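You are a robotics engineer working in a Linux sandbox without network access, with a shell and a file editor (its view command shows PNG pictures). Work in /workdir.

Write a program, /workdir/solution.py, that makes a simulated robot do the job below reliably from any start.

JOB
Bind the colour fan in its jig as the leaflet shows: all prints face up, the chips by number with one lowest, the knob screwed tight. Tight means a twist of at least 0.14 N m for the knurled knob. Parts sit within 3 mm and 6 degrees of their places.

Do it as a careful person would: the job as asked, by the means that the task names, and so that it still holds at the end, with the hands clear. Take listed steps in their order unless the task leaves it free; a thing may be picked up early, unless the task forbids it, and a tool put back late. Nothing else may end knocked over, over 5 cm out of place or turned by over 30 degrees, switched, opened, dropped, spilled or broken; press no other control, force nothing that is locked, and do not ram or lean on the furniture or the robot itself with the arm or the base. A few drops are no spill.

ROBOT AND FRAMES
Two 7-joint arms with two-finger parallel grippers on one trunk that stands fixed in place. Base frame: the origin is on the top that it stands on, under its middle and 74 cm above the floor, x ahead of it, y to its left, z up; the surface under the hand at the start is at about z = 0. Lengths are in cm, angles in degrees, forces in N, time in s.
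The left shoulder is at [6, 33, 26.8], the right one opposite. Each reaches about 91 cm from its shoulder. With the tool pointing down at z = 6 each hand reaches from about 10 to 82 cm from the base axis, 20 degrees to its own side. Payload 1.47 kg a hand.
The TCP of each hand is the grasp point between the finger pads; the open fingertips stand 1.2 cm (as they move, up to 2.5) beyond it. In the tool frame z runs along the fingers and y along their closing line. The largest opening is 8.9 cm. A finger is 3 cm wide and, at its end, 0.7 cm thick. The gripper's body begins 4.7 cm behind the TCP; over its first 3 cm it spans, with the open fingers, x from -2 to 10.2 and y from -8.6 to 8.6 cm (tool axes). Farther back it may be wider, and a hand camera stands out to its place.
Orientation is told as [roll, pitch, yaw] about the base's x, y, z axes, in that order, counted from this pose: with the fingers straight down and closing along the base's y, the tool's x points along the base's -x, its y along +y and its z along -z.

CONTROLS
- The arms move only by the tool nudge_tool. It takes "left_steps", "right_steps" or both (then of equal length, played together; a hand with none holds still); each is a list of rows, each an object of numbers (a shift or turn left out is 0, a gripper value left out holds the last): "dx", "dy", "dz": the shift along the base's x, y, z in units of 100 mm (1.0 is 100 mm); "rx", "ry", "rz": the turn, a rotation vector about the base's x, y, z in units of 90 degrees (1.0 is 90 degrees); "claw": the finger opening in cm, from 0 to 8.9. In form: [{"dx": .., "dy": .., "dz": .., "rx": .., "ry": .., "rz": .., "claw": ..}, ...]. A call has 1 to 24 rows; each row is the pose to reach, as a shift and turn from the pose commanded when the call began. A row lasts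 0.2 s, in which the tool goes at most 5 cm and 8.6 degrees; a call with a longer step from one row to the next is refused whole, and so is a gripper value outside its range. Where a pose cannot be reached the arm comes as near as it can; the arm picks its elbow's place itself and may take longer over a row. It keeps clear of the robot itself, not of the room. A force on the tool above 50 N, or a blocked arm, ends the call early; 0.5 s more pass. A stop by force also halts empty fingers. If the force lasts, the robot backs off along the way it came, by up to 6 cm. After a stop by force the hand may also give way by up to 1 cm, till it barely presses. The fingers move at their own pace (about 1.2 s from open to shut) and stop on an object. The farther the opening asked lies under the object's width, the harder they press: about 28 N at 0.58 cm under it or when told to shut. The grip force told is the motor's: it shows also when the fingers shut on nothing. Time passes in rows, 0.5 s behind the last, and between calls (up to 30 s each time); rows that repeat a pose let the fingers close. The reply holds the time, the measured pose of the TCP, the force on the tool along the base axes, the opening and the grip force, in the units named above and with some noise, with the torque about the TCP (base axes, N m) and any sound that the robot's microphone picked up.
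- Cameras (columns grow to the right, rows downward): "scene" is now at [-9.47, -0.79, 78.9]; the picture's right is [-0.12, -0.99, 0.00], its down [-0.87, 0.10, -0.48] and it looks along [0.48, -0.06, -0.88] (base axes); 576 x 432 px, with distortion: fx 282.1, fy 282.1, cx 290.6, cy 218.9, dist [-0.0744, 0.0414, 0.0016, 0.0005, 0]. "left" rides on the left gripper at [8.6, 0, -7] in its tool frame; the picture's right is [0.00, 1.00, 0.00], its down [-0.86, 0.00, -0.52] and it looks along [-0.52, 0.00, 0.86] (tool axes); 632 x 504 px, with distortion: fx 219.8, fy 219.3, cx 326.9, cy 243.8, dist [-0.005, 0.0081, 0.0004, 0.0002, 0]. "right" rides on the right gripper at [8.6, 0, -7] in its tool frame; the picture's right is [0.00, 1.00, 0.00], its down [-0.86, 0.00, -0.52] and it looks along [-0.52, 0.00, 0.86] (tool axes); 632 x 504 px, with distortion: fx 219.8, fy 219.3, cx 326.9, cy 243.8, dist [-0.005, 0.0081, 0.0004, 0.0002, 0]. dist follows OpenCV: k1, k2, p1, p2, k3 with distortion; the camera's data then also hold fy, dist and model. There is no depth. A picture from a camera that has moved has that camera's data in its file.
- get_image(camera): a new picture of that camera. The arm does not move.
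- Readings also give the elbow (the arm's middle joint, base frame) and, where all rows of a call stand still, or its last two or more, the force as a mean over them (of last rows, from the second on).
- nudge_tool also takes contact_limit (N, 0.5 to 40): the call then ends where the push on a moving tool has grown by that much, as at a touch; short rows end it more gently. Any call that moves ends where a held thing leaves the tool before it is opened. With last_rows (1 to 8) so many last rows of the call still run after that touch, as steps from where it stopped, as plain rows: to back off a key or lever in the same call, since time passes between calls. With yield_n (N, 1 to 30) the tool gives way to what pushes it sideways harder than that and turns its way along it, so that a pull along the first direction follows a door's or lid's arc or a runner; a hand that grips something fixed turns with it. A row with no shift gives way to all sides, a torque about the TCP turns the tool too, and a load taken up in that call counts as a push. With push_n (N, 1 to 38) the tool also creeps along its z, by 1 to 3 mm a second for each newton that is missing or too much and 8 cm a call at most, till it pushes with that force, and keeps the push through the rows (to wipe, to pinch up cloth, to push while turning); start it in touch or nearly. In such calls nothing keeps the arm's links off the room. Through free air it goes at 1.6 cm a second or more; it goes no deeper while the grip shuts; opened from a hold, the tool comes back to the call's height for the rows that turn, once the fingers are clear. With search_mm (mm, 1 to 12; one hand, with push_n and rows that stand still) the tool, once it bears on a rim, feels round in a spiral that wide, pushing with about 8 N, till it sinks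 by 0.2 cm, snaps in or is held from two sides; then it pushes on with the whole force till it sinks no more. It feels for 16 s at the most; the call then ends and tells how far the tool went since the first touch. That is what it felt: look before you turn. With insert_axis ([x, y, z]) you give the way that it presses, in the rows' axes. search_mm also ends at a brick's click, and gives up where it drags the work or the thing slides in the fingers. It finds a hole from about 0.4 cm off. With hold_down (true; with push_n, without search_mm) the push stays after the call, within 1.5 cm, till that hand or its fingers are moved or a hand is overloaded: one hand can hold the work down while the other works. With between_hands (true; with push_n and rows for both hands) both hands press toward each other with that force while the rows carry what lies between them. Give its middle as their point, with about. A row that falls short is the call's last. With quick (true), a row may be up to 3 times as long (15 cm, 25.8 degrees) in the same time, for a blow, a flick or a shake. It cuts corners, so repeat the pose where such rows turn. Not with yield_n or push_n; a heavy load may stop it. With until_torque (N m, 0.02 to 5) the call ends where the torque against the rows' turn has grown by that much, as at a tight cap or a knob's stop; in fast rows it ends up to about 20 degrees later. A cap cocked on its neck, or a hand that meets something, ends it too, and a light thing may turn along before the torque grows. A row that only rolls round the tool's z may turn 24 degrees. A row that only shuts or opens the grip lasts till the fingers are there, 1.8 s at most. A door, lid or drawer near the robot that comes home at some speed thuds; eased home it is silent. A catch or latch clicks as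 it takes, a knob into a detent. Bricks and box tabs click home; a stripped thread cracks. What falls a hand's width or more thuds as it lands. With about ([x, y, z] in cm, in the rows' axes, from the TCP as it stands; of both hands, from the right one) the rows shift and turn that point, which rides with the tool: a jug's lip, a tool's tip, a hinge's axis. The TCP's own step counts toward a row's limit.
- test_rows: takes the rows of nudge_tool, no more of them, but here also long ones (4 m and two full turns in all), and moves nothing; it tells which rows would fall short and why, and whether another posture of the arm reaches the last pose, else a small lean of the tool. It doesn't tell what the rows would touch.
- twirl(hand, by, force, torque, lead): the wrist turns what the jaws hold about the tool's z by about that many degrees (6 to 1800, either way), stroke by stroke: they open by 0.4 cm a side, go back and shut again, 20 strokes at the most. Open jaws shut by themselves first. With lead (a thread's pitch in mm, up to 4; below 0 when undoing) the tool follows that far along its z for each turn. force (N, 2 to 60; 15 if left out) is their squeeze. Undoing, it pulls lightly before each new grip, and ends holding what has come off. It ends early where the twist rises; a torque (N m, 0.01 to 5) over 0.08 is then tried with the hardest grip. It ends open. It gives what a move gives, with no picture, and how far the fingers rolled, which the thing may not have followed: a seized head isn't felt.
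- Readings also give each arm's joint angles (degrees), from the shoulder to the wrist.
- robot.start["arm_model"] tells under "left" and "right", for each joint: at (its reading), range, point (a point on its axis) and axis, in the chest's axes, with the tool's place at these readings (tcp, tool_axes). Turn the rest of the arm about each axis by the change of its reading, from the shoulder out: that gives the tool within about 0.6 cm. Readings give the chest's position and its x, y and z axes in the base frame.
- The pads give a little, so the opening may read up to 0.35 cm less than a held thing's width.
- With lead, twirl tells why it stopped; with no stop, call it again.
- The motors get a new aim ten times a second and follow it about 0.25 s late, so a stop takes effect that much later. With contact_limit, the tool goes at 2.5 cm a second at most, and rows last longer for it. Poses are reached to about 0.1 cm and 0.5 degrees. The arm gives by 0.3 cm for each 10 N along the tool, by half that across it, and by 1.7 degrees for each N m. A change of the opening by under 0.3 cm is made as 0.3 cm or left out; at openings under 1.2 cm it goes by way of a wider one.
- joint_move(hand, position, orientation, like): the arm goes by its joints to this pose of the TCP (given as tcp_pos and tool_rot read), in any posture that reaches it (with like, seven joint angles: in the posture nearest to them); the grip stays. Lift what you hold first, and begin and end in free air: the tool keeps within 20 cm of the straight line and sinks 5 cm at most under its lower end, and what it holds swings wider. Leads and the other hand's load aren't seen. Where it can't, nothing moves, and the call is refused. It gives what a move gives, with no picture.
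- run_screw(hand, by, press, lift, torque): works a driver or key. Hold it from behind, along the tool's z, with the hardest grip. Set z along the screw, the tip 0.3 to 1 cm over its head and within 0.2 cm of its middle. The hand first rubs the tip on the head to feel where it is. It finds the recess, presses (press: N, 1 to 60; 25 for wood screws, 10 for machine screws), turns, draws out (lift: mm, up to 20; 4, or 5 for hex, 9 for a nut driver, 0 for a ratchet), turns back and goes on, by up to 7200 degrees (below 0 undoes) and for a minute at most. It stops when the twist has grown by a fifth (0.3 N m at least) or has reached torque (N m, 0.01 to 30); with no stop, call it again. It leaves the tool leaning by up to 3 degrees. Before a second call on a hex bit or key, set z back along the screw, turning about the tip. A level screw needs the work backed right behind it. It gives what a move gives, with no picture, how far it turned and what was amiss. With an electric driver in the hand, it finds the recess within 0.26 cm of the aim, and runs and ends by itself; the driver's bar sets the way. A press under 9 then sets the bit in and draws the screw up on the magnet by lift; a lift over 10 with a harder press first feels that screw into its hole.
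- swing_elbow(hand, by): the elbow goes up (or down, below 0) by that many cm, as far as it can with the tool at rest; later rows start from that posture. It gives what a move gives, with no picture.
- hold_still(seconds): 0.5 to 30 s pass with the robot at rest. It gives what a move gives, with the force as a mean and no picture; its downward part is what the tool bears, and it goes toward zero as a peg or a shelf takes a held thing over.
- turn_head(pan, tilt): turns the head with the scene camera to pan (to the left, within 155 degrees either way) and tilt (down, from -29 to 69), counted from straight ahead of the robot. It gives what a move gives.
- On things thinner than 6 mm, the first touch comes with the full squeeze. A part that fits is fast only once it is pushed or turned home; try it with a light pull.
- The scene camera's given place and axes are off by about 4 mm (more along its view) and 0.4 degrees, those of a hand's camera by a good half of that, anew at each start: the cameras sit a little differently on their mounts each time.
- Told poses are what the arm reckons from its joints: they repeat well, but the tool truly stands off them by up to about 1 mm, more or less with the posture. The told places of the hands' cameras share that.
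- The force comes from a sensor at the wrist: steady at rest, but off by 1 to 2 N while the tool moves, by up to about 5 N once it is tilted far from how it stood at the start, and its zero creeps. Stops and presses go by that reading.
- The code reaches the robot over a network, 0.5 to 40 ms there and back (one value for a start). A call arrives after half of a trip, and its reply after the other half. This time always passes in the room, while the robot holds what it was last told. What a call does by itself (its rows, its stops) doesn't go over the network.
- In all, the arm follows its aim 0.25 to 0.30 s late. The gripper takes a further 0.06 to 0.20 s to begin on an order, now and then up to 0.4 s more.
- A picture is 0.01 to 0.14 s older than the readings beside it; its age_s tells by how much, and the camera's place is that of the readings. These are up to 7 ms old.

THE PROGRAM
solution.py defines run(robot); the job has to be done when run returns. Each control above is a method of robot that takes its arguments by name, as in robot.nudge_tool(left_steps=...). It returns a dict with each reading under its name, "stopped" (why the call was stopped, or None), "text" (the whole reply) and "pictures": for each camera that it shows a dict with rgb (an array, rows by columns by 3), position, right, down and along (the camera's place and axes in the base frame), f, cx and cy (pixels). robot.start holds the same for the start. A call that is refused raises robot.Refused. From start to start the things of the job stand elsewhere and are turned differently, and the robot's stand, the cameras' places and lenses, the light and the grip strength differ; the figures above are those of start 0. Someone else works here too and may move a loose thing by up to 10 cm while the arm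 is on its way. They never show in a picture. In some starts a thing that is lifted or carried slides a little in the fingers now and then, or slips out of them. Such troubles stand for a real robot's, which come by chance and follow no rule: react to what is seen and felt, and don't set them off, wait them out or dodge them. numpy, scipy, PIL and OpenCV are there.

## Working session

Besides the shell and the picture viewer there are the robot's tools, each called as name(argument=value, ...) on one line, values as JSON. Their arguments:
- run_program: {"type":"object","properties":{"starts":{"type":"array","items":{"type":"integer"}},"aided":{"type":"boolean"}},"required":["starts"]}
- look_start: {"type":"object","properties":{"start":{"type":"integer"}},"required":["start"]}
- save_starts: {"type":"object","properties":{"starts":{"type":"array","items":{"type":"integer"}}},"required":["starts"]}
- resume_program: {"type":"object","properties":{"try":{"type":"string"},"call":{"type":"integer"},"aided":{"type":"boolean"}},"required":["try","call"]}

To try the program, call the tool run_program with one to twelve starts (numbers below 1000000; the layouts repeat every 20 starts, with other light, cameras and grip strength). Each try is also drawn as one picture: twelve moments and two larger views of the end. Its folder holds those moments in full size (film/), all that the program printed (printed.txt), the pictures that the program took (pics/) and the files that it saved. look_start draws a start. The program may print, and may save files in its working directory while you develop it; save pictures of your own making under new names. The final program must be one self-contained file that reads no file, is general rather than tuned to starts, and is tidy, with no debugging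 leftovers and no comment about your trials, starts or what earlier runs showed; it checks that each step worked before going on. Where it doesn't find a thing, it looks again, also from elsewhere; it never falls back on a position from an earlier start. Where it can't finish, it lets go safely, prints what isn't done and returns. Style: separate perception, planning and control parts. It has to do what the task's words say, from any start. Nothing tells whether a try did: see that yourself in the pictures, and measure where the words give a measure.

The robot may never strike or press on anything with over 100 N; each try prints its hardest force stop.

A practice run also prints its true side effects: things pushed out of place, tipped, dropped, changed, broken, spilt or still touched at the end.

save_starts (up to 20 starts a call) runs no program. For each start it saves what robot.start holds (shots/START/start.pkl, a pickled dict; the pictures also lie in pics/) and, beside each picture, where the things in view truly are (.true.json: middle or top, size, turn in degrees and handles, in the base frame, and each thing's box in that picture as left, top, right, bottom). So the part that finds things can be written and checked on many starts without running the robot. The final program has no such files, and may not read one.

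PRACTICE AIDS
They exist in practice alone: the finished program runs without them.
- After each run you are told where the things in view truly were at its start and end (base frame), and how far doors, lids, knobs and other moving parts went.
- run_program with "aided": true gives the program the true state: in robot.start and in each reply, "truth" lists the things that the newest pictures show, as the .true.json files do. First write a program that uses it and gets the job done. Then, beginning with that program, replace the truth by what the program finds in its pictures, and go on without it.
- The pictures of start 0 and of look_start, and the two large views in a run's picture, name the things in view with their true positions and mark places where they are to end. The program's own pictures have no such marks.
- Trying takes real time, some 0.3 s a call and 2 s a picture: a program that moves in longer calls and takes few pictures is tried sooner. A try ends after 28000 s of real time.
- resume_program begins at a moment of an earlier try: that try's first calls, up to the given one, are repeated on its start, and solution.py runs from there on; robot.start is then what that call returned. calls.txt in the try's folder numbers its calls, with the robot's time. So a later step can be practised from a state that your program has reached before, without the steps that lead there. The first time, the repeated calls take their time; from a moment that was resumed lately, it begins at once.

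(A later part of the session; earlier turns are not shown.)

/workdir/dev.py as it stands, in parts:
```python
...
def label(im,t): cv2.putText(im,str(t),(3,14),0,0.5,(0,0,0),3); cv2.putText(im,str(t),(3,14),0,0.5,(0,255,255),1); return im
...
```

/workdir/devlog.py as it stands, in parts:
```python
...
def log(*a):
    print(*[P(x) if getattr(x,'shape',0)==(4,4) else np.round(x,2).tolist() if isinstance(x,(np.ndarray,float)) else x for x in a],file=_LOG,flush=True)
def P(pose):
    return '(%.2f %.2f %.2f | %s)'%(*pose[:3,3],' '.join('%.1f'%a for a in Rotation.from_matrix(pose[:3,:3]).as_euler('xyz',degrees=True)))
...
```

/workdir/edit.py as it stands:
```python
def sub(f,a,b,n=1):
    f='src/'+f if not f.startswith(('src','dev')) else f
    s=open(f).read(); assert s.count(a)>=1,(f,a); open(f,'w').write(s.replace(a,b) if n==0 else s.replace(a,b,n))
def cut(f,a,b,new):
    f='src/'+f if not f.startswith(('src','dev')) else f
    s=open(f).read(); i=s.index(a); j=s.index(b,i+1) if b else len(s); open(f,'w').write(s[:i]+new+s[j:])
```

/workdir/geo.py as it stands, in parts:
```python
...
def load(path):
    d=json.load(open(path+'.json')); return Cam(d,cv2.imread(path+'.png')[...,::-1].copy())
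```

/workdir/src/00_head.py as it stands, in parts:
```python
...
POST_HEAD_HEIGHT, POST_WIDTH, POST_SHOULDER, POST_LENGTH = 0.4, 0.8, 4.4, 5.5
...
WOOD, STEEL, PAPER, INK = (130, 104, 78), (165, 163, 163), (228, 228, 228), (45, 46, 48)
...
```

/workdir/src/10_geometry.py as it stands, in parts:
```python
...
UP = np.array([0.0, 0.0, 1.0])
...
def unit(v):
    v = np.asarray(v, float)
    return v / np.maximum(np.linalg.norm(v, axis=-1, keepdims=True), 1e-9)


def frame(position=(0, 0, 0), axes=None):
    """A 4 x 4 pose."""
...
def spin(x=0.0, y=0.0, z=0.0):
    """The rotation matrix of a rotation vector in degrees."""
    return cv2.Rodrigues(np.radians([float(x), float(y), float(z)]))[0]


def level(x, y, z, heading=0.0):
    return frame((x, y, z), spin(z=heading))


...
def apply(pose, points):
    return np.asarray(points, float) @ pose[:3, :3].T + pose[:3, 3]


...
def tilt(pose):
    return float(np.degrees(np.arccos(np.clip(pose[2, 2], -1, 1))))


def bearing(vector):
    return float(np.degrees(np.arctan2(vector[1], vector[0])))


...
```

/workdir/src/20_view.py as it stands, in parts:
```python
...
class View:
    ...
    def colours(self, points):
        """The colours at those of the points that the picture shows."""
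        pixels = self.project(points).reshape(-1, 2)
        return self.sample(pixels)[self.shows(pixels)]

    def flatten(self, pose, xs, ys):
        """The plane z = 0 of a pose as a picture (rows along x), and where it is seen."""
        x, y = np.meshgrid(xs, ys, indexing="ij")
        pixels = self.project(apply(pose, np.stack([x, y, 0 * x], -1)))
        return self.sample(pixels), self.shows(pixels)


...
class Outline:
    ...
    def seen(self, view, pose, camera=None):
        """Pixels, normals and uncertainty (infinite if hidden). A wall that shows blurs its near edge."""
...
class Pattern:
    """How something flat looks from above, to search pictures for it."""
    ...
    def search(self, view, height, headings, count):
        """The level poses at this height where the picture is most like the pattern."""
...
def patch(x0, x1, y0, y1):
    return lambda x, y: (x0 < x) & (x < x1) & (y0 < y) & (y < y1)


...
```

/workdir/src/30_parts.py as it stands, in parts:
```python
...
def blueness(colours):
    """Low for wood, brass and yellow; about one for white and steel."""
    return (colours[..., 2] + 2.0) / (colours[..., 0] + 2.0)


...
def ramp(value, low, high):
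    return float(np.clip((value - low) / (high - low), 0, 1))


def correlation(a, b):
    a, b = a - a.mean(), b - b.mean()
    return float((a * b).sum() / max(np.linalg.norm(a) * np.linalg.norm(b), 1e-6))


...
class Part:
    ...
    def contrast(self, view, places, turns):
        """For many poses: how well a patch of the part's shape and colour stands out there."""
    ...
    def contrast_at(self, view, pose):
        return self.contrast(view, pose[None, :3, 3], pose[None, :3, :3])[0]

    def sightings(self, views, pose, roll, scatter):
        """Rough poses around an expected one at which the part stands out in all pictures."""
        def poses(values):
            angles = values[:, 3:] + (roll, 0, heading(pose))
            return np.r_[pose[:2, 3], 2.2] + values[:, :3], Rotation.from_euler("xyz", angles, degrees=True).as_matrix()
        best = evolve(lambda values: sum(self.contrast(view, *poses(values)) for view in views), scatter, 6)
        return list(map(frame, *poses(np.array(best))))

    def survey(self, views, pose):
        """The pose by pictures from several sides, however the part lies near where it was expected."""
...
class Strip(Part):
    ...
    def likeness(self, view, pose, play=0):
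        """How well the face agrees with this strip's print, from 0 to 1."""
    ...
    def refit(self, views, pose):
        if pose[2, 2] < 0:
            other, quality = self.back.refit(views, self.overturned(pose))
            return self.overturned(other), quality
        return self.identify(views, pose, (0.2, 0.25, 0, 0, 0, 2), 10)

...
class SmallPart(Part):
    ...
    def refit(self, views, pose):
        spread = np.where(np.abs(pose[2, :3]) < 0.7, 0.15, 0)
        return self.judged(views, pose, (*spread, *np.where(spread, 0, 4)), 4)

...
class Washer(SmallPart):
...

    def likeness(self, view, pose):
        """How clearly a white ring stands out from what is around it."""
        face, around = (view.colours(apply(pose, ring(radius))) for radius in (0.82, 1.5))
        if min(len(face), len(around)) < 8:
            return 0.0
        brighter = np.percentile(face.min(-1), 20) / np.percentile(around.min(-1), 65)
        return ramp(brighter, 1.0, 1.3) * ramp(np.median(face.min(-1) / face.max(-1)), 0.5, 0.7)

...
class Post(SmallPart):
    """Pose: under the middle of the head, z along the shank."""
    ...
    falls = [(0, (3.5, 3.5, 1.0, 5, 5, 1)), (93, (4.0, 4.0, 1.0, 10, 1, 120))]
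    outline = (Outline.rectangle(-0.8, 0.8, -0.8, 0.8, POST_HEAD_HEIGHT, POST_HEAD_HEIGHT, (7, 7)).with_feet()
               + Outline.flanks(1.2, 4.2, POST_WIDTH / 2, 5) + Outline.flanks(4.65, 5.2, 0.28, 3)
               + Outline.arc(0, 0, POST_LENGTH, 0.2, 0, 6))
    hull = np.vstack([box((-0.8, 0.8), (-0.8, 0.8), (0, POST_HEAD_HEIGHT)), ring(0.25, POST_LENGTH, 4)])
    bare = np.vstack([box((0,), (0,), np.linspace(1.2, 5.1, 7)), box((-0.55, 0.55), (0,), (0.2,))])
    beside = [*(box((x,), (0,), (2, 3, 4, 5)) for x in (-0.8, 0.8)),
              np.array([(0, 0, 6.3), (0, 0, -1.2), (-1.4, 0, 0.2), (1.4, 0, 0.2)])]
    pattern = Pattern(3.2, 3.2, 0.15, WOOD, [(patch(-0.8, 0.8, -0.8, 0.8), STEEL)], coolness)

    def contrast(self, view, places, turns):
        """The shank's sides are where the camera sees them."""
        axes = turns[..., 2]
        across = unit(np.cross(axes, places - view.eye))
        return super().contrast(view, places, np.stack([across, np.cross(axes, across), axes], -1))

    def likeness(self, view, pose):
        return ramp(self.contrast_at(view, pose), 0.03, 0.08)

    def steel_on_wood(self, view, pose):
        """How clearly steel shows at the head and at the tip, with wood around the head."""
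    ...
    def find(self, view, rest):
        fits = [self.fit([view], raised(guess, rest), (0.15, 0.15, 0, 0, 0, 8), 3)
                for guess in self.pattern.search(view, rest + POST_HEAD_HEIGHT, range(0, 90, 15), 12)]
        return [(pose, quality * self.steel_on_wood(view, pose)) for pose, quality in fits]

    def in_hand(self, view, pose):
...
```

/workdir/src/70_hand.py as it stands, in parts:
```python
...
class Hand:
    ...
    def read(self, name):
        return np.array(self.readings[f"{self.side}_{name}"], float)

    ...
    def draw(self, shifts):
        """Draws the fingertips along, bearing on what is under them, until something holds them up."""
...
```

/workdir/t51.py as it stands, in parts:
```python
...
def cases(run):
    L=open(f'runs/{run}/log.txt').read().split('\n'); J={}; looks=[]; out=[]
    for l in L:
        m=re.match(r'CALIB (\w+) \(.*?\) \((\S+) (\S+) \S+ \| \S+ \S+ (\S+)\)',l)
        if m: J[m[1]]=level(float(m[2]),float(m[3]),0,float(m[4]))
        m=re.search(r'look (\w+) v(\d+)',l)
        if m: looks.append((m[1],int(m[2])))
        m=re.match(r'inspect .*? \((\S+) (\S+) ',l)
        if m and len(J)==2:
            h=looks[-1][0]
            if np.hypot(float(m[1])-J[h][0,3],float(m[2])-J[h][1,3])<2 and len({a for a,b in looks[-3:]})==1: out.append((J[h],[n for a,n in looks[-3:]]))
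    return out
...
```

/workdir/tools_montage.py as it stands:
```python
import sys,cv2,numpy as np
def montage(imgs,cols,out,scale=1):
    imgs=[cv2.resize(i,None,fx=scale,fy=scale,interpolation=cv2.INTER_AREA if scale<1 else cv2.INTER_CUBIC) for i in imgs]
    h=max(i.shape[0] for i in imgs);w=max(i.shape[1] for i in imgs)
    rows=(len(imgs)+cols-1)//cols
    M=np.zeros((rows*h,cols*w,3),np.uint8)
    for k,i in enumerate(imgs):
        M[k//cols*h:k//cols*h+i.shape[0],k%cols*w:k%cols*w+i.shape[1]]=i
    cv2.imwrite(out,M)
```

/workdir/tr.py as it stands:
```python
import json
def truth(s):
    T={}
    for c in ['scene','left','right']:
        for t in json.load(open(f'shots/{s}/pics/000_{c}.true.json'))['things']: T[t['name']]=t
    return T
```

View /tmp/a.png

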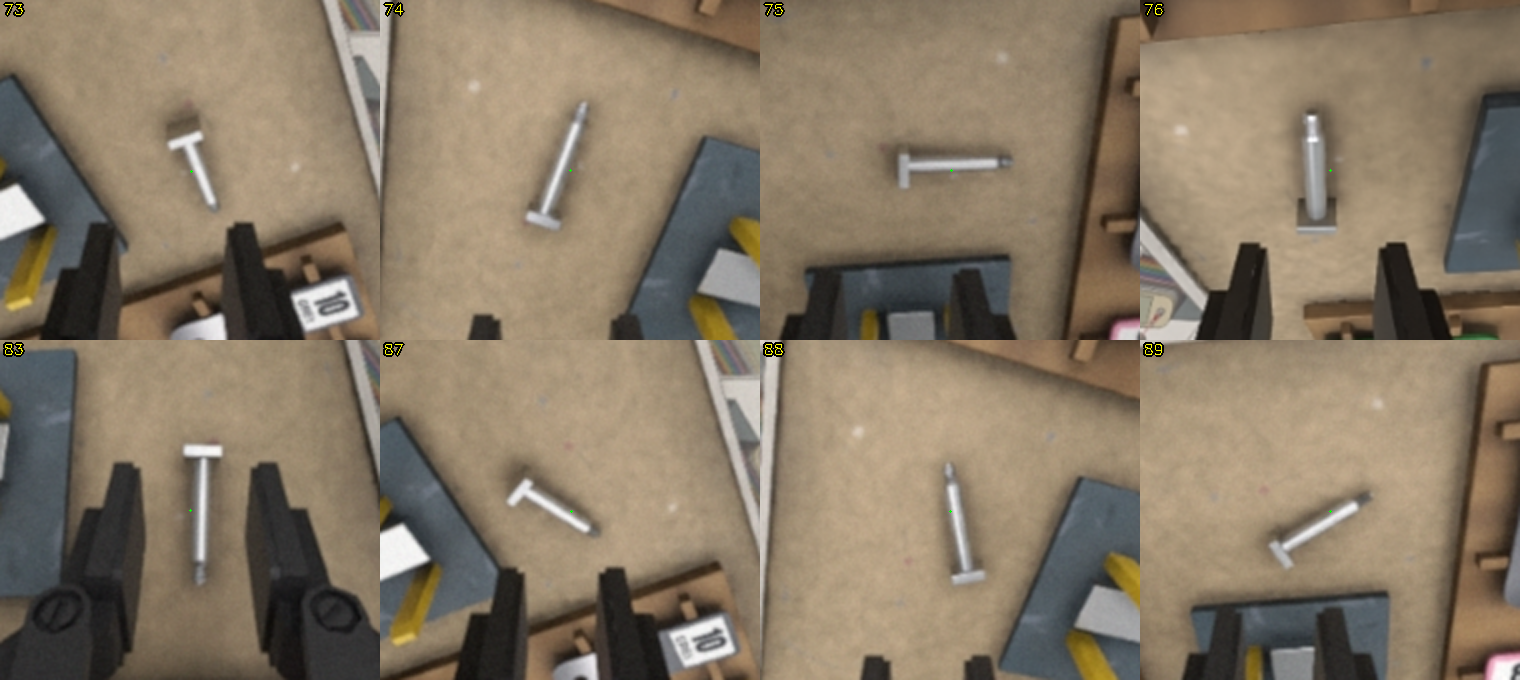

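```bash
cd /workdir && sed -n '1,58p;126,190p;263,320p' src/20_view.py
```

```text
# =============================================================================
# Perception: pictures, and fitting of known outlines to them
# =============================================================================

def tone(colours):
    return np.log(np.asarray(colours, np.float32) + 15)


class View:
    """One picture with its camera. `mount` corrects the told pose of the camera."""

    def __init__(self, picture, mount=None):
        self.rgb = np.ascontiguousarray(picture["rgb"])
        self.pixels = self.rgb.astype(np.float32)
        u, _, vt = np.linalg.svd(np.array([picture[k] for k in ("right", "down", "along")]).T)
        self.told = frame(picture["position"], u @ vt)
        self.pose = self.told if mount is None else self.told @ mount
        self.focal = np.array([picture["f"], picture.get("fy", picture["f"])])
        self.centre = np.array([picture["cx"], picture["cy"]])
        self.lens = np.array(picture.get("dist", np.zeros(5)), float)
        self.free = np.ones(self.rgb.shape[:2], np.uint8)
        self.brightness = float(np.median(self.pixels[:300:4, ::4]))
        self.tool = None

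    def ride_on(self, tool, opening, margin=5):
        """Marks what the gripper that carries the camera hides."""
        self.tool = tool
        for corners in gripper_hulls(opening):
            self.cover(apply(tool, corners), margin)
        return self

    @property
    def eye(self):
        return self.pose[:3, 3]

    @cached_property
    def tones(self):
        """The smoothed picture in a scale on which light and shade only add a constant."""
        return tone(cv2.GaussianBlur(self.pixels, (0, 0), 1.0) * WOOD[1] / self.brightness)

    @cached_property
    def brass(self):
        """The contours of what has the colour of brass."""
        red, green, blue = np.moveaxis(cv2.GaussianBlur(self.pixels, (0, 0), 0.8) + 1, -1, 0)
        free = self.free > 0
        cast = 0.78 / min(np.median((blue / green)[free]), 0.9)
        # Colour bleeds from bright spots into the dark beside them.
        bleed = np.maximum(0.2 * cv2.dilate(green, np.ones((7, 7))), 0.14 * self.brightness)
        yellowness = (green - cast * blue) / (green + bleed)
        mask = (yellowness > 0.31) & (green > 0.45 * red) & free
        mask = cv2.morphologyEx(mask.astype(np.uint8), cv2.MORPH_OPEN, np.ones((3, 3)))
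        gleam = (green > 0.92 * red) & (red > 235) & (yellowness > 0.03)
        mask[gleam & (cv2.dilate(mask, np.ones((9, 9))) > 0)] = 1
        mask = cv2.morphologyEx(mask, cv2.MORPH_CLOSE, np.ones((3, 3)))
        mask = cv2.morphologyEx(mask, cv2.MORPH_OPEN, cv2.getStructuringElement(cv2.MORPH_ELLIPSE, (5, 5)))
        contours = cv2.findContours(mask, cv2.RETR_EXTERNAL, cv2.CHAIN_APPROX_NONE)[0]
        return [contour[:, 0].astype(float) for contour in contours if cv2.contourArea(contour) > 25]



class Outline:
    """Edge points of a part with their tangents.

    `walls` is the depth of the wall beneath an edge; below zero, the edge is the foot of a wall.
    A point with a radius lies on the axis of a round piece and stands for one of its flanks.
    """

    def __init__(self, points, tangents, walls=0.0, radii=0.0):
        self.points = points
        self.tangents = np.broadcast_to(tangents, points.shape)
        self.walls, self.radii = (np.broadcast_to(np.asarray(v, float), len(points)) for v in (walls, radii))

    def __add__(self, other):
        return Outline(*(np.concatenate([getattr(self, k), getattr(other, k)])
                         for k in ("points", "tangents", "walls", "radii")))

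    @staticmethod
    def line(a, b, z, wall, count):
        a, b = np.array([*a, z], float), np.array([*b, z], float)
        return Outline(a + (np.arange(count)[:, None] + 1) / (count + 1) * (b - a), unit(b - a), wall)

    @staticmethod
    def rectangle(x0, x1, y0, y1, z, wall, counts):
        corners = [(x0, y0), (x1, y0), (x1, y1), (x0, y1), (x0, y0)]
        sides = [Outline.line(corners[k], corners[k + 1], z, wall, counts[k % 2]) for k in range(4)]
        return sum(sides[1:], sides[0])

    @staticmethod
    def arc(x, y, z, radius, wall, count, start=0.0, end=360.0):
        """Counterclockwise for a rim, clockwise for a hole."""
        angles = np.radians(start + (end - start) * (np.arange(count) + 0.5) / count)
        cos, sin = np.cos(angles), np.sin(angles)
        return Outline(np.stack([x + radius * cos, y + radius * sin, z + 0 * cos], -1),
                       np.sign(end - start) * np.stack([-sin, cos, 0 * cos], -1), wall)

    @staticmethod
    def flanks(z0, z1, radius, count):
        points = np.outer(np.linspace(z0, z1, count), UP)
        return Outline(points, UP, 0, radius) + Outline(points, UP, 0, -radius)

    def grown(self, by):
        return Outline(self.points + by * np.cross(self.tangents, UP), self.tangents, self.walls)

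    def with_feet(self):
        return self + Outline(self.points - self.walls[:, None] * UP, self.tangents, -self.walls)

    def seen(self, view, pose, camera=None):
        """Pixels, normals and uncertainty (infinite if hidden). A wall that shows blurs its near edge."""
        points, tangents = apply(pose, self.points), self.tangents @ pose[:3, :3].T
        sight = unit(points - view.eye)
        if self.radii.any():
            points = points + self.radii[:, None] * unit(np.cross(tangents, sight))
        pixels, ahead, foot = view.project(
            [points, points + 0.02 * tangents, points - self.walls[:, None] * pose[:3, 2]], camera)
        normals = unit(ahead - pixels)[:, ::-1] * (-1, 1)
        wall = np.maximum(np.sign(self.walls) * np.sum((foot - pixels) * normals, -1), 0)
        far = self.walls * (sight @ pose[:3, 2]) > 0
        blurred = 0.6 * wall * np.exp(-(wall / 2.5) ** 2) * np.sign(self.walls) * ~far
        sigma = np.where(far, np.where(wall > 2.5, 0.5, np.inf), np.hypot(0.4, 0.4 * np.minimum(wall, 3.0)))
        sigma[(np.abs(np.sum(tangents * sight, -1)) > 0.9) & (self.radii == 0)] = np.inf
        return pixels + blurred[:, None] * normals, normals, sigma




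def evolve(rate, spread, count):
    """A few unlike sets of values (near zero, by `spread`) that rate highest, by random search."""
    random, spread = np.random.default_rng(0), np.asarray(spread, float)
    values = random.normal(size=(20000, len(spread))) * spread
    for kept, reach in zip((600, 400, 250, 150, 100, 60, 40), np.geomspace(0.25, 0.03, 7)):
        parents = values[np.argsort(-rate(values))[:kept]]
        broods = parents[:, None] + random.normal(size=(kept, 24, len(spread))) * spread * reach
        broods[:, 0] = parents
        values = broods[np.arange(kept), rate(broods.reshape(-1, len(spread))).reshape(kept, -1).argmax(1)]
    best = []
    for candidate in values[np.argsort(-rate(values))]:
        if len(best) < count and all(np.linalg.norm((candidate - other) / spread) > 0.5 for other in best):
            best.append(candidate)
    return best


class Pattern:
    """How something flat looks from above, to search pictures for it."""

    def __init__(self, length, width, cell, ground, layers, shade=lambda colours: colours):
        """`layers` lists (shape, colour); a shape tells for x and y whether they lie in it.

        `shade` turns colours into the values that are compared.
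        """
        counts = [2 * round(size / cell / 2) + 1 for size in (length, width)]
        x, y = np.meshgrid(*((np.arange(4 * n) - 2 * n + 0.5) * cell / 4 for n in counts), indexing="ij")
        image = np.full(x.shape + (3,), ground, np.float32)
        for shape, colour in layers:
            image[shape(x, y)] = colour
        self.cell, self.shade = cell, shade
        self.image = cv2.GaussianBlur(shade(cv2.resize(image, counts[::-1], interpolation=cv2.INTER_AREA)), (0, 0), 0.7)

    def search(self, view, height, headings, count):
        """The level poses at this height where the picture is most like the pattern."""
        half = int(min(1.15 * (view.eye[2] - height) + 6, 45.0) / self.cell)
        centre = view.on_plane(view.centre - (0, 50), height)[:2]
        span = np.arange(-half, half + 1) * self.cell
        flat, seen = view.flatten(level(*centre, height), span, span)
        flat[~seen] = np.median(flat[seen], 0)
        flat = cv2.GaussianBlur(self.shade(flat), (0, 0), 0.6)
        # A fine chequer keeps faint shadows from scoring as well as real contrast.
        chequer = (np.indices(flat.shape)[:2].sum(0) % 2 * 12).astype(np.float32)
        margin = np.array(self.image.shape[:2]) // 2
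        peaks = []
        for angle in headings:
            turned = cv2.warpAffine(flat, cv2.getRotationMatrix2D((half, half), -angle, 1), seen.shape)
            score = cv2.matchTemplate(turned + chequer, self.image, cv2.TM_CCOEFF_NORMED)
            for cell in np.argwhere((score == cv2.dilate(score, np.ones((9, 9)))) & (score > 0.3)):
                place = centre + spin(z=angle)[:2, :2] @ (cell + margin - half) * self.cell
                peaks.append((score[tuple(cell)], *place, angle))
        poses = []
        for _, x, y, angle in sorted(peaks, reverse=True):
            if len(poses) < count and all(np.hypot(*(pose[:2, 3] - (x, y))) > 1.5 for pose in poses):
                poses.append(level(x, y, height, angle))
        return poses
```

```bash
cd /workdir && cat > t52.py <<'E'
from dev import *
import re
def inspections(run,name='post'):
    L=open(f'runs/{run}/log.txt').read().split('\n'); looks=[]; out=[]
    for l in L:
        m=re.search(r'look (\w+) v(\d+)',l)
        if m: looks.append(int(m[2]))
        m=re.match(r'inspect '+name+r' \((.*?)\) -> \((.*?)\) (\S+)',l)
        if m:
            def ps(s):
                v=[float(a) for a in s.replace('|','').split()]; return frame(v[:3],Rotation.from_euler('xyz',v[3:],degrees=True).as_matrix())
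            out.append((run,looks[-3:],ps(m[1]),ps(m[2]),float(m[3])))
    return out
E
python3 - <<'E'
from t52 import *
C=[]
for r in sorted(os.listdir('runs')):
    if r>='020' and os.path.exists(f'runs/{r}/log.txt') and os.path.exists(f'runs/{r}/v001.pkl'):
        c=inspections(r)
        if len(c)>1: print(r,len(c),' '.join('%.0f/%.2f'%(tilt(x[3]),x[4]) for x in c)[:150]); C+=c
pickle.dump(C,open('/tmp/postcases.pkl','wb'))
E
```

```text
024_start0 33 0/0.81 112/0.67 107/0.65 88/0.38 3/0.31 7/0.47 10/0.40 109/0.35 110/0.27 106/0.32 84/0.34 97/0.39 93/0.44 98/0.37 88/0.53 88/0.47 92/0.35 111/0.40 6/0
024_start13 42 0/0.81 107/0.58 92/0.48 7/0.31 100/0.35 100/0.49 89/0.63 95/0.65 95/0.58 5/0.27 12/0.33 75/0.38 102/0.54 87/0.66 85/0.59 92/0.42 7/0.30 92/0.38 106/0.
024_start2 2 0/0.78 0/0.78
024_start3 38 0/0.80 106/0.45 92/0.38 98/0.36 99/0.49 9/0.46 89/0.51 101/0.45 10/0.53 2/0.42 94/0.35 89/0.34 93/0.28 82/0.42 86/0.48 94/0.52 98/0.38 94/0.48 107/0.4
025_start17 2 0/0.83 0/0.81
027_start0 2 0/0.80 0/0.79
029_start1 2 0/0.82 2/0.58
029_start10 2 0/0.75 116/0.38
029_start2 2 0/0.79 3/0.52
029_start4 2 0/0.82 127/0.34
029_start5 2 0/0.81 102/0.55
029_start6 2 0/0.77 0/0.78
029_start7 2 0/0.71 5/0.53
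029_start9 2 0/0.75 118/0.33
032_start1 3 0/0.83 11/0.62 1/0.75
032_start10 2 0/0.76 0/0.78
032_start3 2 0/0.79 0/0.84
032_start6 5 0/0.82 94/0.69 98/0.70 98/0.72 0/0.81
032_start7 5 1/0.63 82/0.63 86/0.65 88/0.68 0/0.71
032_start9 2 0/0.76 0/0.77
034_start50 2 0/0.83 1/0.82
043_start23 20 0/0.83 23/0.42 8/0.49 124/0.49 8/0.49 12/0.43 93/0.53 9/0.43 8/0.49 87/0.46 8/0.40 91/0.71 92/0.61 92/0.66 81/0.44 11/0.45 92/0.56 81/0.65 81/0.61 81/
043_start29 4 0/0.77 98/0.70 98/0.66 1/0.75
043_start34 3 0/0.78 0/0.84 0/0.81
```

```bash
cd /workdir && python3 - <<'E'
from t52 import *
C=pickle.load(open('/tmp/postcases.pkl','rb'))
post=Post(); ims=[]
for run,ns,guess,pose,q in C:
    if tilt(pose)>45 and q>0.52 and not run.startswith('024_start13') :
        vs=[rv(run,n) for n in ns]
        if run.startswith('024'): continue
        sh=[np.median(blueness(v.colours(apply(pose,np.outer(np.linspace(1,4.4,8),UP))))) if len(v.colours(apply(pose,np.outer(np.linspace(1,4.4,8),UP))))>0 else np.nan for v in vs]
        print(len(ims),run,ns[0],P(pose),q,'contrast',np.array([post.contrast_at(v,pose) for v in vs]),'blue',np.array(sh))
        v=vs[-1]; px,_,s=post.outline.seen(v,pose)
        ims.append(label(cv2.resize(draw(v,[px[np.isfinite(s)]],3,(40,40)),(240,240)),len(ims)))
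while len(ims)%6: ims.append(ims[0]*0)
cv2.imwrite('/tmp/a.png',np.vstack([np.hstack(ims[i:i+6]) for i in range(0,len(ims),6)]))
E
```

```text
0 029_start5 19 (37.82 -20.91 2.87 | 101.6 6.6 104.3) 0.55 contrast [0.76 0.1  0.24] blue [1.05 0.81 0.98]
1 032_start6 19 (24.92 -7.64 0.78 | 178.7 -85.7 -4.4) 0.69 contrast [0.33 0.41 0.44] blue [0.97 0.89 0.97]
2 032_start6 22 (35.47 -4.30 0.85 | 98.0 1.3 77.2) 0.7 contrast [0.33 0.34 0.53] blue [0.87 0.97 0.91]
3 032_start6 26 (38.44 -0.84 0.88 | 98.0 1.9 -0.8) 0.72 contrast [0.25 0.58 0.36] blue [0.99 0.89 0.89]
4 032_start7 19 (27.60 -8.64 3.07 | 81.5 -13.9 -96.5) 0.63 contrast [0.61 0.22 0.18] blue [1.06 1.07 1.11]
5 032_start7 23 (27.51 -8.50 2.83 | 86.0 -5.7 -102.4) 0.65 contrast [0.47 0.52 0.49] blue [1.07 1.07 1.11]
6 032_start7 27 (27.45 -8.66 2.81 | 87.8 0.4 -105.8) 0.68 contrast [0.44 0.52 0.45] blue [1.08 1.07 1.11]
7 043_start23 51 (34.84 -8.06 0.20 | 93.9 -29.7 -92.4) 0.53 contrast [0.19 0.15 0.19] blue [0.91 1.02 1.  ]
8 043_start23 66 (28.01 -13.24 2.77 | 91.4 -32.6 -45.8) 0.71 contrast [0.27 0.44 0.38] blue [0.99 1.   1.  ]
9 043_start23 73 (44.01 3.89 0.85 | 91.9 -6.8 -6.5) 0.61 contrast [0.23 0.14 0.47] blue [0.96 0.95 0.99]
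10 043_start23 80 (43.85 3.94 0.86 | 101.5 -80.3 -14.4) 0.66 contrast [0.21 0.2  0.48] blue [0.96 0.93 0.96]
11 043_start23 94 (34.76 -20.79 2.63 | 92.4 -14.0 -91.3) 0.56 contrast [0.2  0.15 0.15] blue [1.36 1.51 1.47]
12 043_start23 97 (35.19 -20.99 1.77 | 80.6 1.3 -93.8) 0.65 contrast [0.28 0.24 0.21] blue [1.44 1.49 1.51]
13 043_start23 104 (35.19 -20.76 1.91 | 81.4 3.4 -90.6) 0.61 contrast [0.28 0.22 0.21] blue [1.43 1.52 1.54]
14 043_start23 111 (35.19 -20.97 1.82 | 80.6 -9.2 -91.6) 0.64 contrast [0.29 0.23 0.21] blue [1.42 1.5  1.52]
15 043_start29 22 (27.42 -16.32 0.97 | 97.9 -4.3 -133.8) 0.7 contrast [0.43 0.61 0.61] blue [0.96 0.97 0.97]
16 043_start29 25 (27.40 -16.36 1.04 | 98.4 -4.9 -135.3) 0.66 contrast [0.4  0.73 0.52] blue [0.97 0.97 0.97]
```

View /tmp/a.png

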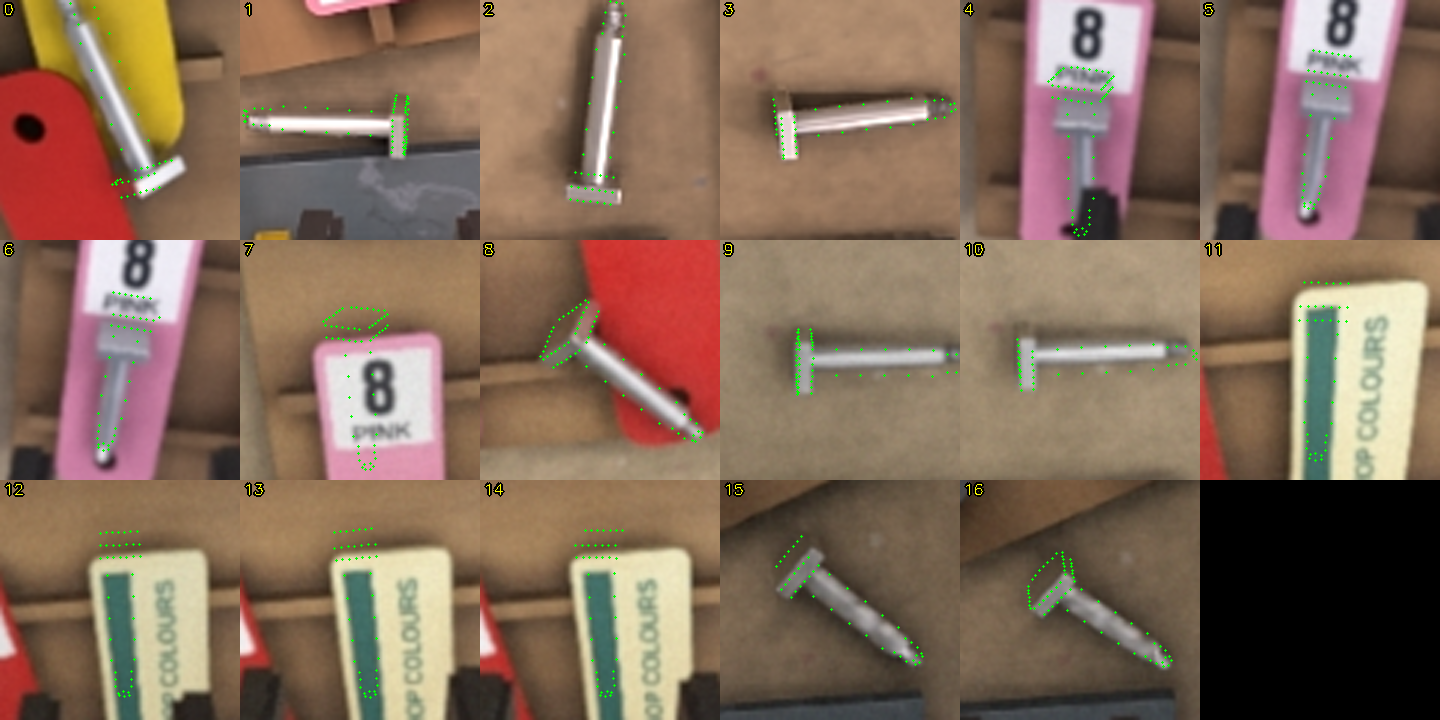

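```bash
cd /workdir && python3 - <<'E'
from edit import *
sub('30_parts.py','''    pattern = Pattern(3.2, 3.2, 0.15, WOOD, [(patch(-0.8, 0.8, -0.8, 0.8), STEEL)], coolness)
''','''    pattern = Pattern(3.2, 3.2, 0.15, WOOD, [(patch(-0.8, 0.8, -0.8, 0.8), STEEL)], coolness)
    lying = Pattern(7.0, 2.8, 0.15, WOOD, [(patch(-2.75, 2.75, -0.3, 0.3), PAPER), (patch(-2.75, -2.35, -0.8, 0.8), PAPER)])
''')
sub('30_parts.py','''    def likeness(self, view, pose):
        return ramp(self.contrast_at(view, pose), 0.03, 0.08)
''','''    def likeness(self, view, pose):
        """An upright shank mirrors what is around it; a lying one is grey, unlike the title cover's stripe."""
        shank = view.colours(apply(pose, self.bare[:6]))
        grey = tilt(pose) < 45 or len(shank) and 0.75 < np.median(blueness(shank)) < 1.25
        return grey * ramp(self.contrast_at(view, pose), 0.03, 0.08)
''')
sub('30_parts.py','''        return [(pose, quality * self.steel_on_wood(view, pose)) for pose, quality in fits]
''','''        found = [(pose, quality * self.steel_on_wood(view, pose)) for pose, quality in fits]
        for guess in self.lying.search(view, rest + 0.6, range(0, 360, 6), 3):
            pose, quality = self.refit([view], guess @ frame((-POST_LENGTH / 2, 0, 0.2), spin(y=97)))
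            found.append((pose, quality * ramp(self.contrast_at(view, pose), 0.15, 0.3)))
        return found
''')
E
cat > t53.py <<'E'
from t52 import *
from multiprocessing import Pool
C=pickle.load(open('/tmp/postcases.pkl','rb'))
C=[c for c in C if c[0]>='029' and (c[4]<0.74 or tilt(c[3])>20)]
def f(c):
    run,ns,guess,pose,q=c; vs=[rv(run,n) for n in ns]; post=Post(); t=time.time()
    p,qq=post.survey(vs,guess); v=vs[-1]; px,_,s=post.outline.seen(v,p)
    return f'{run} {ns[0]} {P(pose)} {q:.2f} -> {P(p)} {qq:.2f} {time.time()-t:.0f}s', label(cv2.resize(draw(v,[px[np.isfinite(s)]],3,(40,40)),(170,170)),'%s %d %.2f'%(run[1:3]+run[9:],ns[0],qq))
if __name__=='__main__':
    R=Pool(os.cpu_count()).map(f,C,1); ims=[r[1] for r in R]
    for r in R: print(r[0])
    while len(ims)%9: ims.append(ims[0]*0)
    cv2.imwrite('/tmp/a.png',np.vstack([np.hstack(ims[i:i+9]) for i in range(0,len(ims),9)]))
E
nproc; time python3 t53.py | awk '{print $1,$2,$10,"->",$12,$13,$14,$16,$17,$18,$19,$20}'
```

```text
2
029_start1 19 0.58 -> (21.83 3.71 2.05 -0.0 0.6 90.2) 0.73 16s
029_start10 19 0.38 -> (26.09 -14.84 1.76 1.2 3.1 5.6) 0.49 16s
029_start2 19 0.52 -> (27.41 -26.53 2.33 -0.2 0.2 66.4) 0.70 16s
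029_start4 19 0.34 -> (28.00 -9.24 1.03 0.2 0.5 -2.8) 0.75 17s
029_start5 19 0.55 -> (37.88 -20.88 2.77 94.2 -37.7 101.2) 0.63 15s
029_start7 15 0.71 -> (28.90 -24.57 1.23 0.4 0.1 162.8) 0.71 18s
029_start7 19 0.53 -> (26.98 0.09 1.06 -0.4 -0.4 -5.9) 0.74 16s
029_start9 19 0.33 -> (27.88 -10.32 1.09 0.3 0.2 96.1) 0.75 17s
032_start1 19 0.62 -> (20.77 5.20 0.49 71.4 -27.0 95.7) 0.54 16s
032_start6 19 0.69 -> (24.92 -7.60 0.76 -166.7 -85.8 -19.4) 0.69 18s
032_start6 22 0.70 -> (35.47 -4.28 0.86 98.2 -2.9 76.3) 0.68 17s
032_start6 26 0.72 -> (38.61 -0.37 0.87 160.8 -80.3 -74.2) 0.72 16s
032_start7 15 0.63 -> (28.86 -24.53 1.26 1.4 -0.1 71.8) 0.63 17s
032_start7 19 0.63 -> (27.65 -8.45 3.08 2.3 -82.2 -15.4) 0.61 16s
032_start7 23 0.65 -> (27.46 -8.68 2.87 22.6 -86.3 -39.0) 0.64 17s
032_start7 27 0.68 -> (27.48 -8.63 2.93 67.2 -83.1 -83.7) 0.68 17s
032_start7 31 0.71 -> (43.37 3.89 0.05 0.3 0.1 180.0) 0.70 17s
043_start23 22 0.42 -> (33.95 -7.68 0.90 -8.9 -21.1 -3.3) 0.43 17s
043_start23 25 0.49 -> (33.95 -9.62 1.95 7.6 -0.6 88.8) 0.50 16s
043_start23 28 0.49 -> (39.76 -21.76 0.29 -3.2 15.4 -6.6) 0.41 17s
043_start23 31 0.49 -> (35.26 -21.62 2.04 81.9 -30.3 -86.1) 0.63 17s
043_start23 48 0.43 -> (28.01 -13.27 2.76 92.0 63.4 -46.9) 0.69 17s
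043_start23 51 0.53 -> (34.00 -9.71 1.79 -9.7 1.2 -0.3) 0.48 16s
043_start23 54 0.43 -> (33.71 -7.59 0.92 -3.9 -8.1 -2.9) 0.42 17s
043_start23 57 0.49 -> (33.98 -9.58 2.07 7.0 -3.3 88.0) 0.50 15s
043_start23 60 0.46 -> (25.51 4.48 2.44 101.1 -50.6 85.6) 0.62 16s
043_start23 63 0.40 -> (36.38 4.95 3.42 115.0 -49.8 -116.3) 0.45 16s
043_start23 66 0.71 -> (28.01 -13.24 2.78 91.7 -32.0 -46.0) 0.71 16s
043_start23 73 0.61 -> (43.54 3.97 0.90 98.4 -67.8 -6.5) 0.54 17s
043_start23 80 0.66 -> (43.85 3.93 0.87 102.3 -80.9 -15.1) 0.65 16s
043_start23 87 0.44 -> (52.57 1.26 2.15 11.0 -3.1 -1.7) 0.43 16s
043_start23 90 0.45 -> (41.83 4.28 1.51 167.9 79.7 102.9) 0.57 18s
043_start23 94 0.56 -> (35.19 -21.10 1.49 88.0 8.2 -94.1) 0.52 14s
043_start23 97 0.65 -> (37.70 -0.72 0.06 -4.8 -8.9 88.6) 0.53 15s
043_start23 104 0.61 -> (34.11 -19.91 2.75 101.6 -23.0 -93.8) 0.43 16s
043_start23 111 0.64 -> (34.94 -20.49 2.96 82.6 -9.7 -91.3) 0.56 16s
043_start29 22 0.70 -> (27.43 -16.31 0.94 97.7 -2.0 -133.3) 0.68 16s
043_start29 25 0.66 -> (27.41 -16.35 1.04 98.5 -5.8 -135.4) 0.66 14s
real	5m14.479s
user	10m4.892s
sys	0m9.659s
```

View /tmp/a.png

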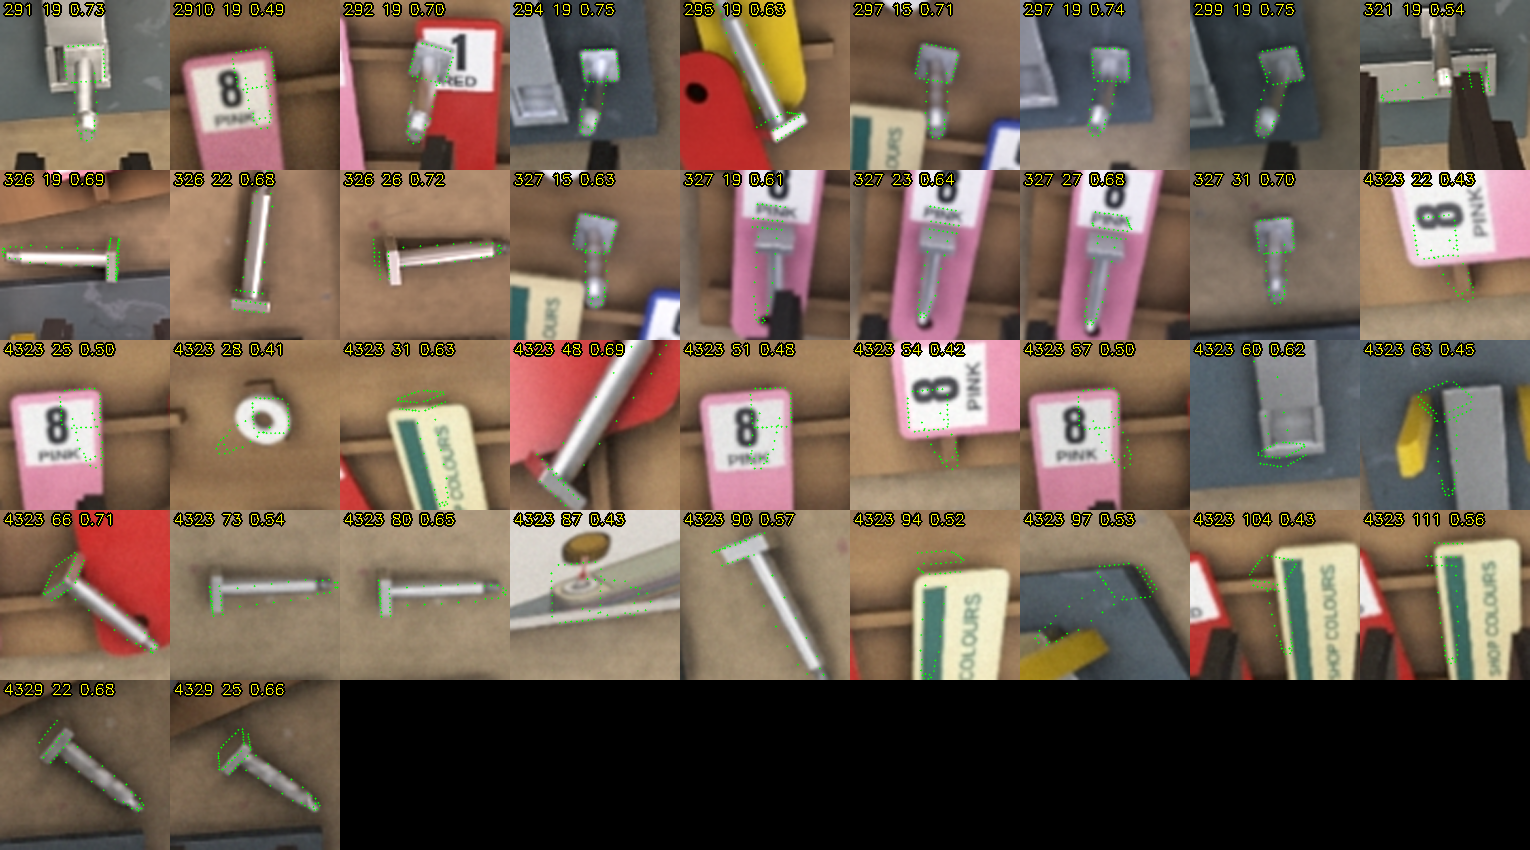

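```bash
cd /workdir && cat > t54.py <<'E'
from t52 import *
from multiprocessing import Pool
C=pickle.load(open('/tmp/postcases.pkl','rb'))
C=[c for c in C if c[0]>='029' and (c[4]<0.74 or tilt(c[3])>20)]
def ridge(view,pose):
    """correlation with T pattern"""
    tip=bearing(pose[:3,2]); mid=apply(pose,(0,0,2.75))
    ax=pose[:3,2]; side=unit(np.cross(view.eye-mid,ax)); fr=frame(mid,np.array([ax,side,np.cross(ax,side)]).T)
    xs=np.arange(-3.45,3.46,0.15); ys=np.arange(-1.35,1.36,0.15)
    flat,seen=view.flatten(fr,xs,ys)
    im=Post.lying.image
    if seen.mean()<0.7: return 0
    g=cv2.GaussianBlur(flat.min(-1),(0,0),0.6)
    return correlation(g[seen],im.min(-1)[seen])
def f(c):
    run,ns,guess,pose,q=c; vs=[rv(run,n) for n in ns]; post=Post(); t=time.time()
    cands=post.sightings(vs,guess,*post.falls[1])
    for rest in (0,1.2,2.2):
        cands+=[g@frame((-POST_LENGTH / 2, 0, 0.2), spin(y=97)) for g in post.lying.search(vs[-1], rest + 0.6, range(0, 360, 6), 3)]
    def refine(p):
        def poses(values):
            R=Rotation.from_euler('zy',values[:,3:],degrees=True).as_matrix()
            B=level(0,0,0,bearing(p[:3,2]))[:3,:3]; T=B@R@B.T@p[:3,:3]
            return apply(p,(0,0,2.75))+values[:,:3]-2.75*T[:,:,2],T
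        rng=np.random.default_rng(0); best=np.zeros(5)
        for s in (1,0.5,0.25):
            V=best+rng.normal(size=(600,5))*np.array([0.25,0.25,0.4,4,5])*s; V[0]=best
            best=V[sum(post.contrast(v,*poses(V)) for v in vs).argmax()]
        a,b=poses(best[None]); return frame(a[0],b[0])
    cands=[refine(p) for p in cands]
    sc=[np.mean([post.contrast_at(v,p)*max(ridge(v,p),0) for v in vs]) for p in cands]
    p=cands[int(np.argmax(sc))]; v=vs[-1]; px,_,s=post.outline.seen(v,p)
    cs=np.array([post.contrast_at(v,p) for v in vs]); rs=np.array([ridge(v,p) for v in vs])
    return f'{run} {ns[0]} z {p[2,3]:.1f} tilt {tilt(p):.0f} {cs} {rs} {max(sc):.2f} {time.time()-t:.0f}s', label(cv2.resize(draw(v,[px[np.isfinite(s)]],3,(40,40)),(170,170)),'%s %d %.2f'%(run[1:3]+run[9:],ns[0],max(sc)))
if __name__=='__main__':
    print(Post.lying.image.shape)
    R=Pool(2).map(f,C,1); ims=[r[1] for r in R]
    for r in R: print(r[0])
    while len(ims)%9: ims.append(ims[0]*0)
    cv2.imwrite('/tmp/a.png',np.vstack([np.hstack(ims[i:i+9]) for i in range(0,len(ims),9)]))
E
time OMP_NUM_THREADS=1 OPENBLAS_NUM_THREADS=1 python3 t54.py
```

```text
(47, 19, 3)
029_start1 19 z 0.8 tilt 104 [0.24 0.27 0.74] [-0.03  0.1   0.7 ] 0.18 7s
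029_start10 19 z 2.4 tilt 118 [0.31 0.34 0.55] [0.28 0.55 0.62] 0.20 7s
029_start2 19 z 2.6 tilt 112 [0.42 0.15 0.62] [0.53 0.   0.61] 0.20 7s
029_start4 19 z 2.2 tilt 89 [0.33 0.3  0.31] [0.54 0.54 0.52] 0.16 6s
029_start5 19 z 2.8 tilt 93 [0.6  0.85 0.83] [0.84 0.86 0.86] 0.65 6s
029_start7 15 z 2.2 tilt 89 [0.48 0.5  0.46] [0.4  0.42 0.37] 0.19 5s
029_start7 19 z 2.1 tilt 92 [0.28 0.3  0.25] [0.63 0.51 0.52] 0.15 5s
029_start9 19 z 3.0 tilt 113 [0.16 0.46 0.67] [0.   0.63 0.52] 0.21 5s
032_start1 19 z 2.5 tilt 96 [0.32 0.26 0.31] [0.57 0.5  0.55] 0.16 5s
032_start6 19 z 1.5 tilt 113 [0.81 0.95 0.54] [0.81 0.8  0.78] 0.61 5s
032_start6 22 z 1.5 tilt 100 [0.73 0.54 0.65] [0.77 0.59 0.79] 0.46 5s
032_start6 26 z 1.5 tilt 110 [1.01 0.64 0.59] [0.92 0.78 0.75] 0.62 5s
032_start7 15 z 2.4 tilt 90 [0.49 0.47 0.46] [0.41 0.41 0.36] 0.19 8s
032_start7 19 z 2.3 tilt 103 [0.41 0.18 0.37] [0.55 0.45 0.58] 0.17 7s
032_start7 23 z 3.5 tilt 114 [0.33 0.34 0.38] [0.58 0.46 0.61] 0.19 6s
032_start7 27 z 2.4 tilt 106 [0.41 0.21 0.41] [0.56 0.46 0.61] 0.19 6s
032_start7 31 z 2.4 tilt 103 [0.68 0.66 0.84] [0.49 0.49 0.63] 0.39 5s
043_start23 22 z 3.0 tilt 105 [0.36 0.6  0.47] [0.51 0.52 0.53] 0.25 6s
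043_start23 25 z 2.6 tilt 103 [0.27 0.32 0.41] [0.57 0.54 0.62] 0.19 6s
043_start23 28 z 1.9 tilt 95 [0.26 0.57 0.68] [0.   0.58 0.61] 0.25 7s
043_start23 31 z 2.5 tilt 96 [0.7  0.05 0.55] [0.65 0.   0.74] 0.29 6s
043_start23 48 z 2.9 tilt 92 [0.39 0.64 0.82] [0.63 0.36 0.7 ] 0.35 7s
043_start23 51 z 3.1 tilt 89 [0.06 0.59 0.57] [0.   0.54 0.6 ] 0.22 6s
043_start23 54 z 2.4 tilt 96 [0.05 0.63 0.7 ] [0.   0.48 0.69] 0.26 7s
043_start23 57 z 2.9 tilt 106 [0.34 0.26 0.44] [0.49 0.57 0.59] 0.19 6s
043_start23 60 z 2.3 tilt 95 [0.41 0.6  0.49] [0.27 0.2  0.16] 0.10 6s
043_start23 63 z 2.2 tilt 109 [0.05 0.44 0.62] [0.   0.51 0.58] 0.19 7s
043_start23 66 z 3.0 tilt 94 [0.45 0.68 0.51] [0.6  0.65 0.61] 0.34 7s
043_start23 73 z 1.7 tilt 111 [0.96 0.65 0.55] [0.91 0.74 0.78] 0.60 7s
043_start23 80 z 1.7 tilt 111 [0.96 0.62 0.54] [0.89 0.72 0.77] 0.57 7s
043_start23 87 z 1.5 tilt 92 [0.71 0.75 0.71] [0.5  0.53 0.58] 0.39 7s
043_start23 90 z 1.6 tilt 100 [0.64 0.38 0.75] [0.72 0.7  0.81] 0.44 7s
043_start23 94 z 2.7 tilt 101 [0.14 0.52 0.51] [0.   0.44 0.47] 0.16 6s
043_start23 97 z 2.2 tilt 107 [0.51 0.15 0.55] [0.56 0.   0.56] 0.20 7s
043_start23 104 z 2.5 tilt 106 [0.48 0.18 0.56] [0.56 0.35 0.57] 0.22 7s
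043_start23 111 z 2.6 tilt 108 [0.49 0.2  0.55] [0.55 0.4  0.61] 0.23 8s
043_start29 22 z 1.6 tilt 101 [0.69 0.84 0.75] [0.9  0.8  0.81] 0.64 8s
043_start29 25 z 1.5 tilt 105 [0.64 0.92 0.9 ] [0.87 0.82 0.88] 0.70 7s
real	2m5.762s
user	3m58.940s
sys	0m3.300s
```

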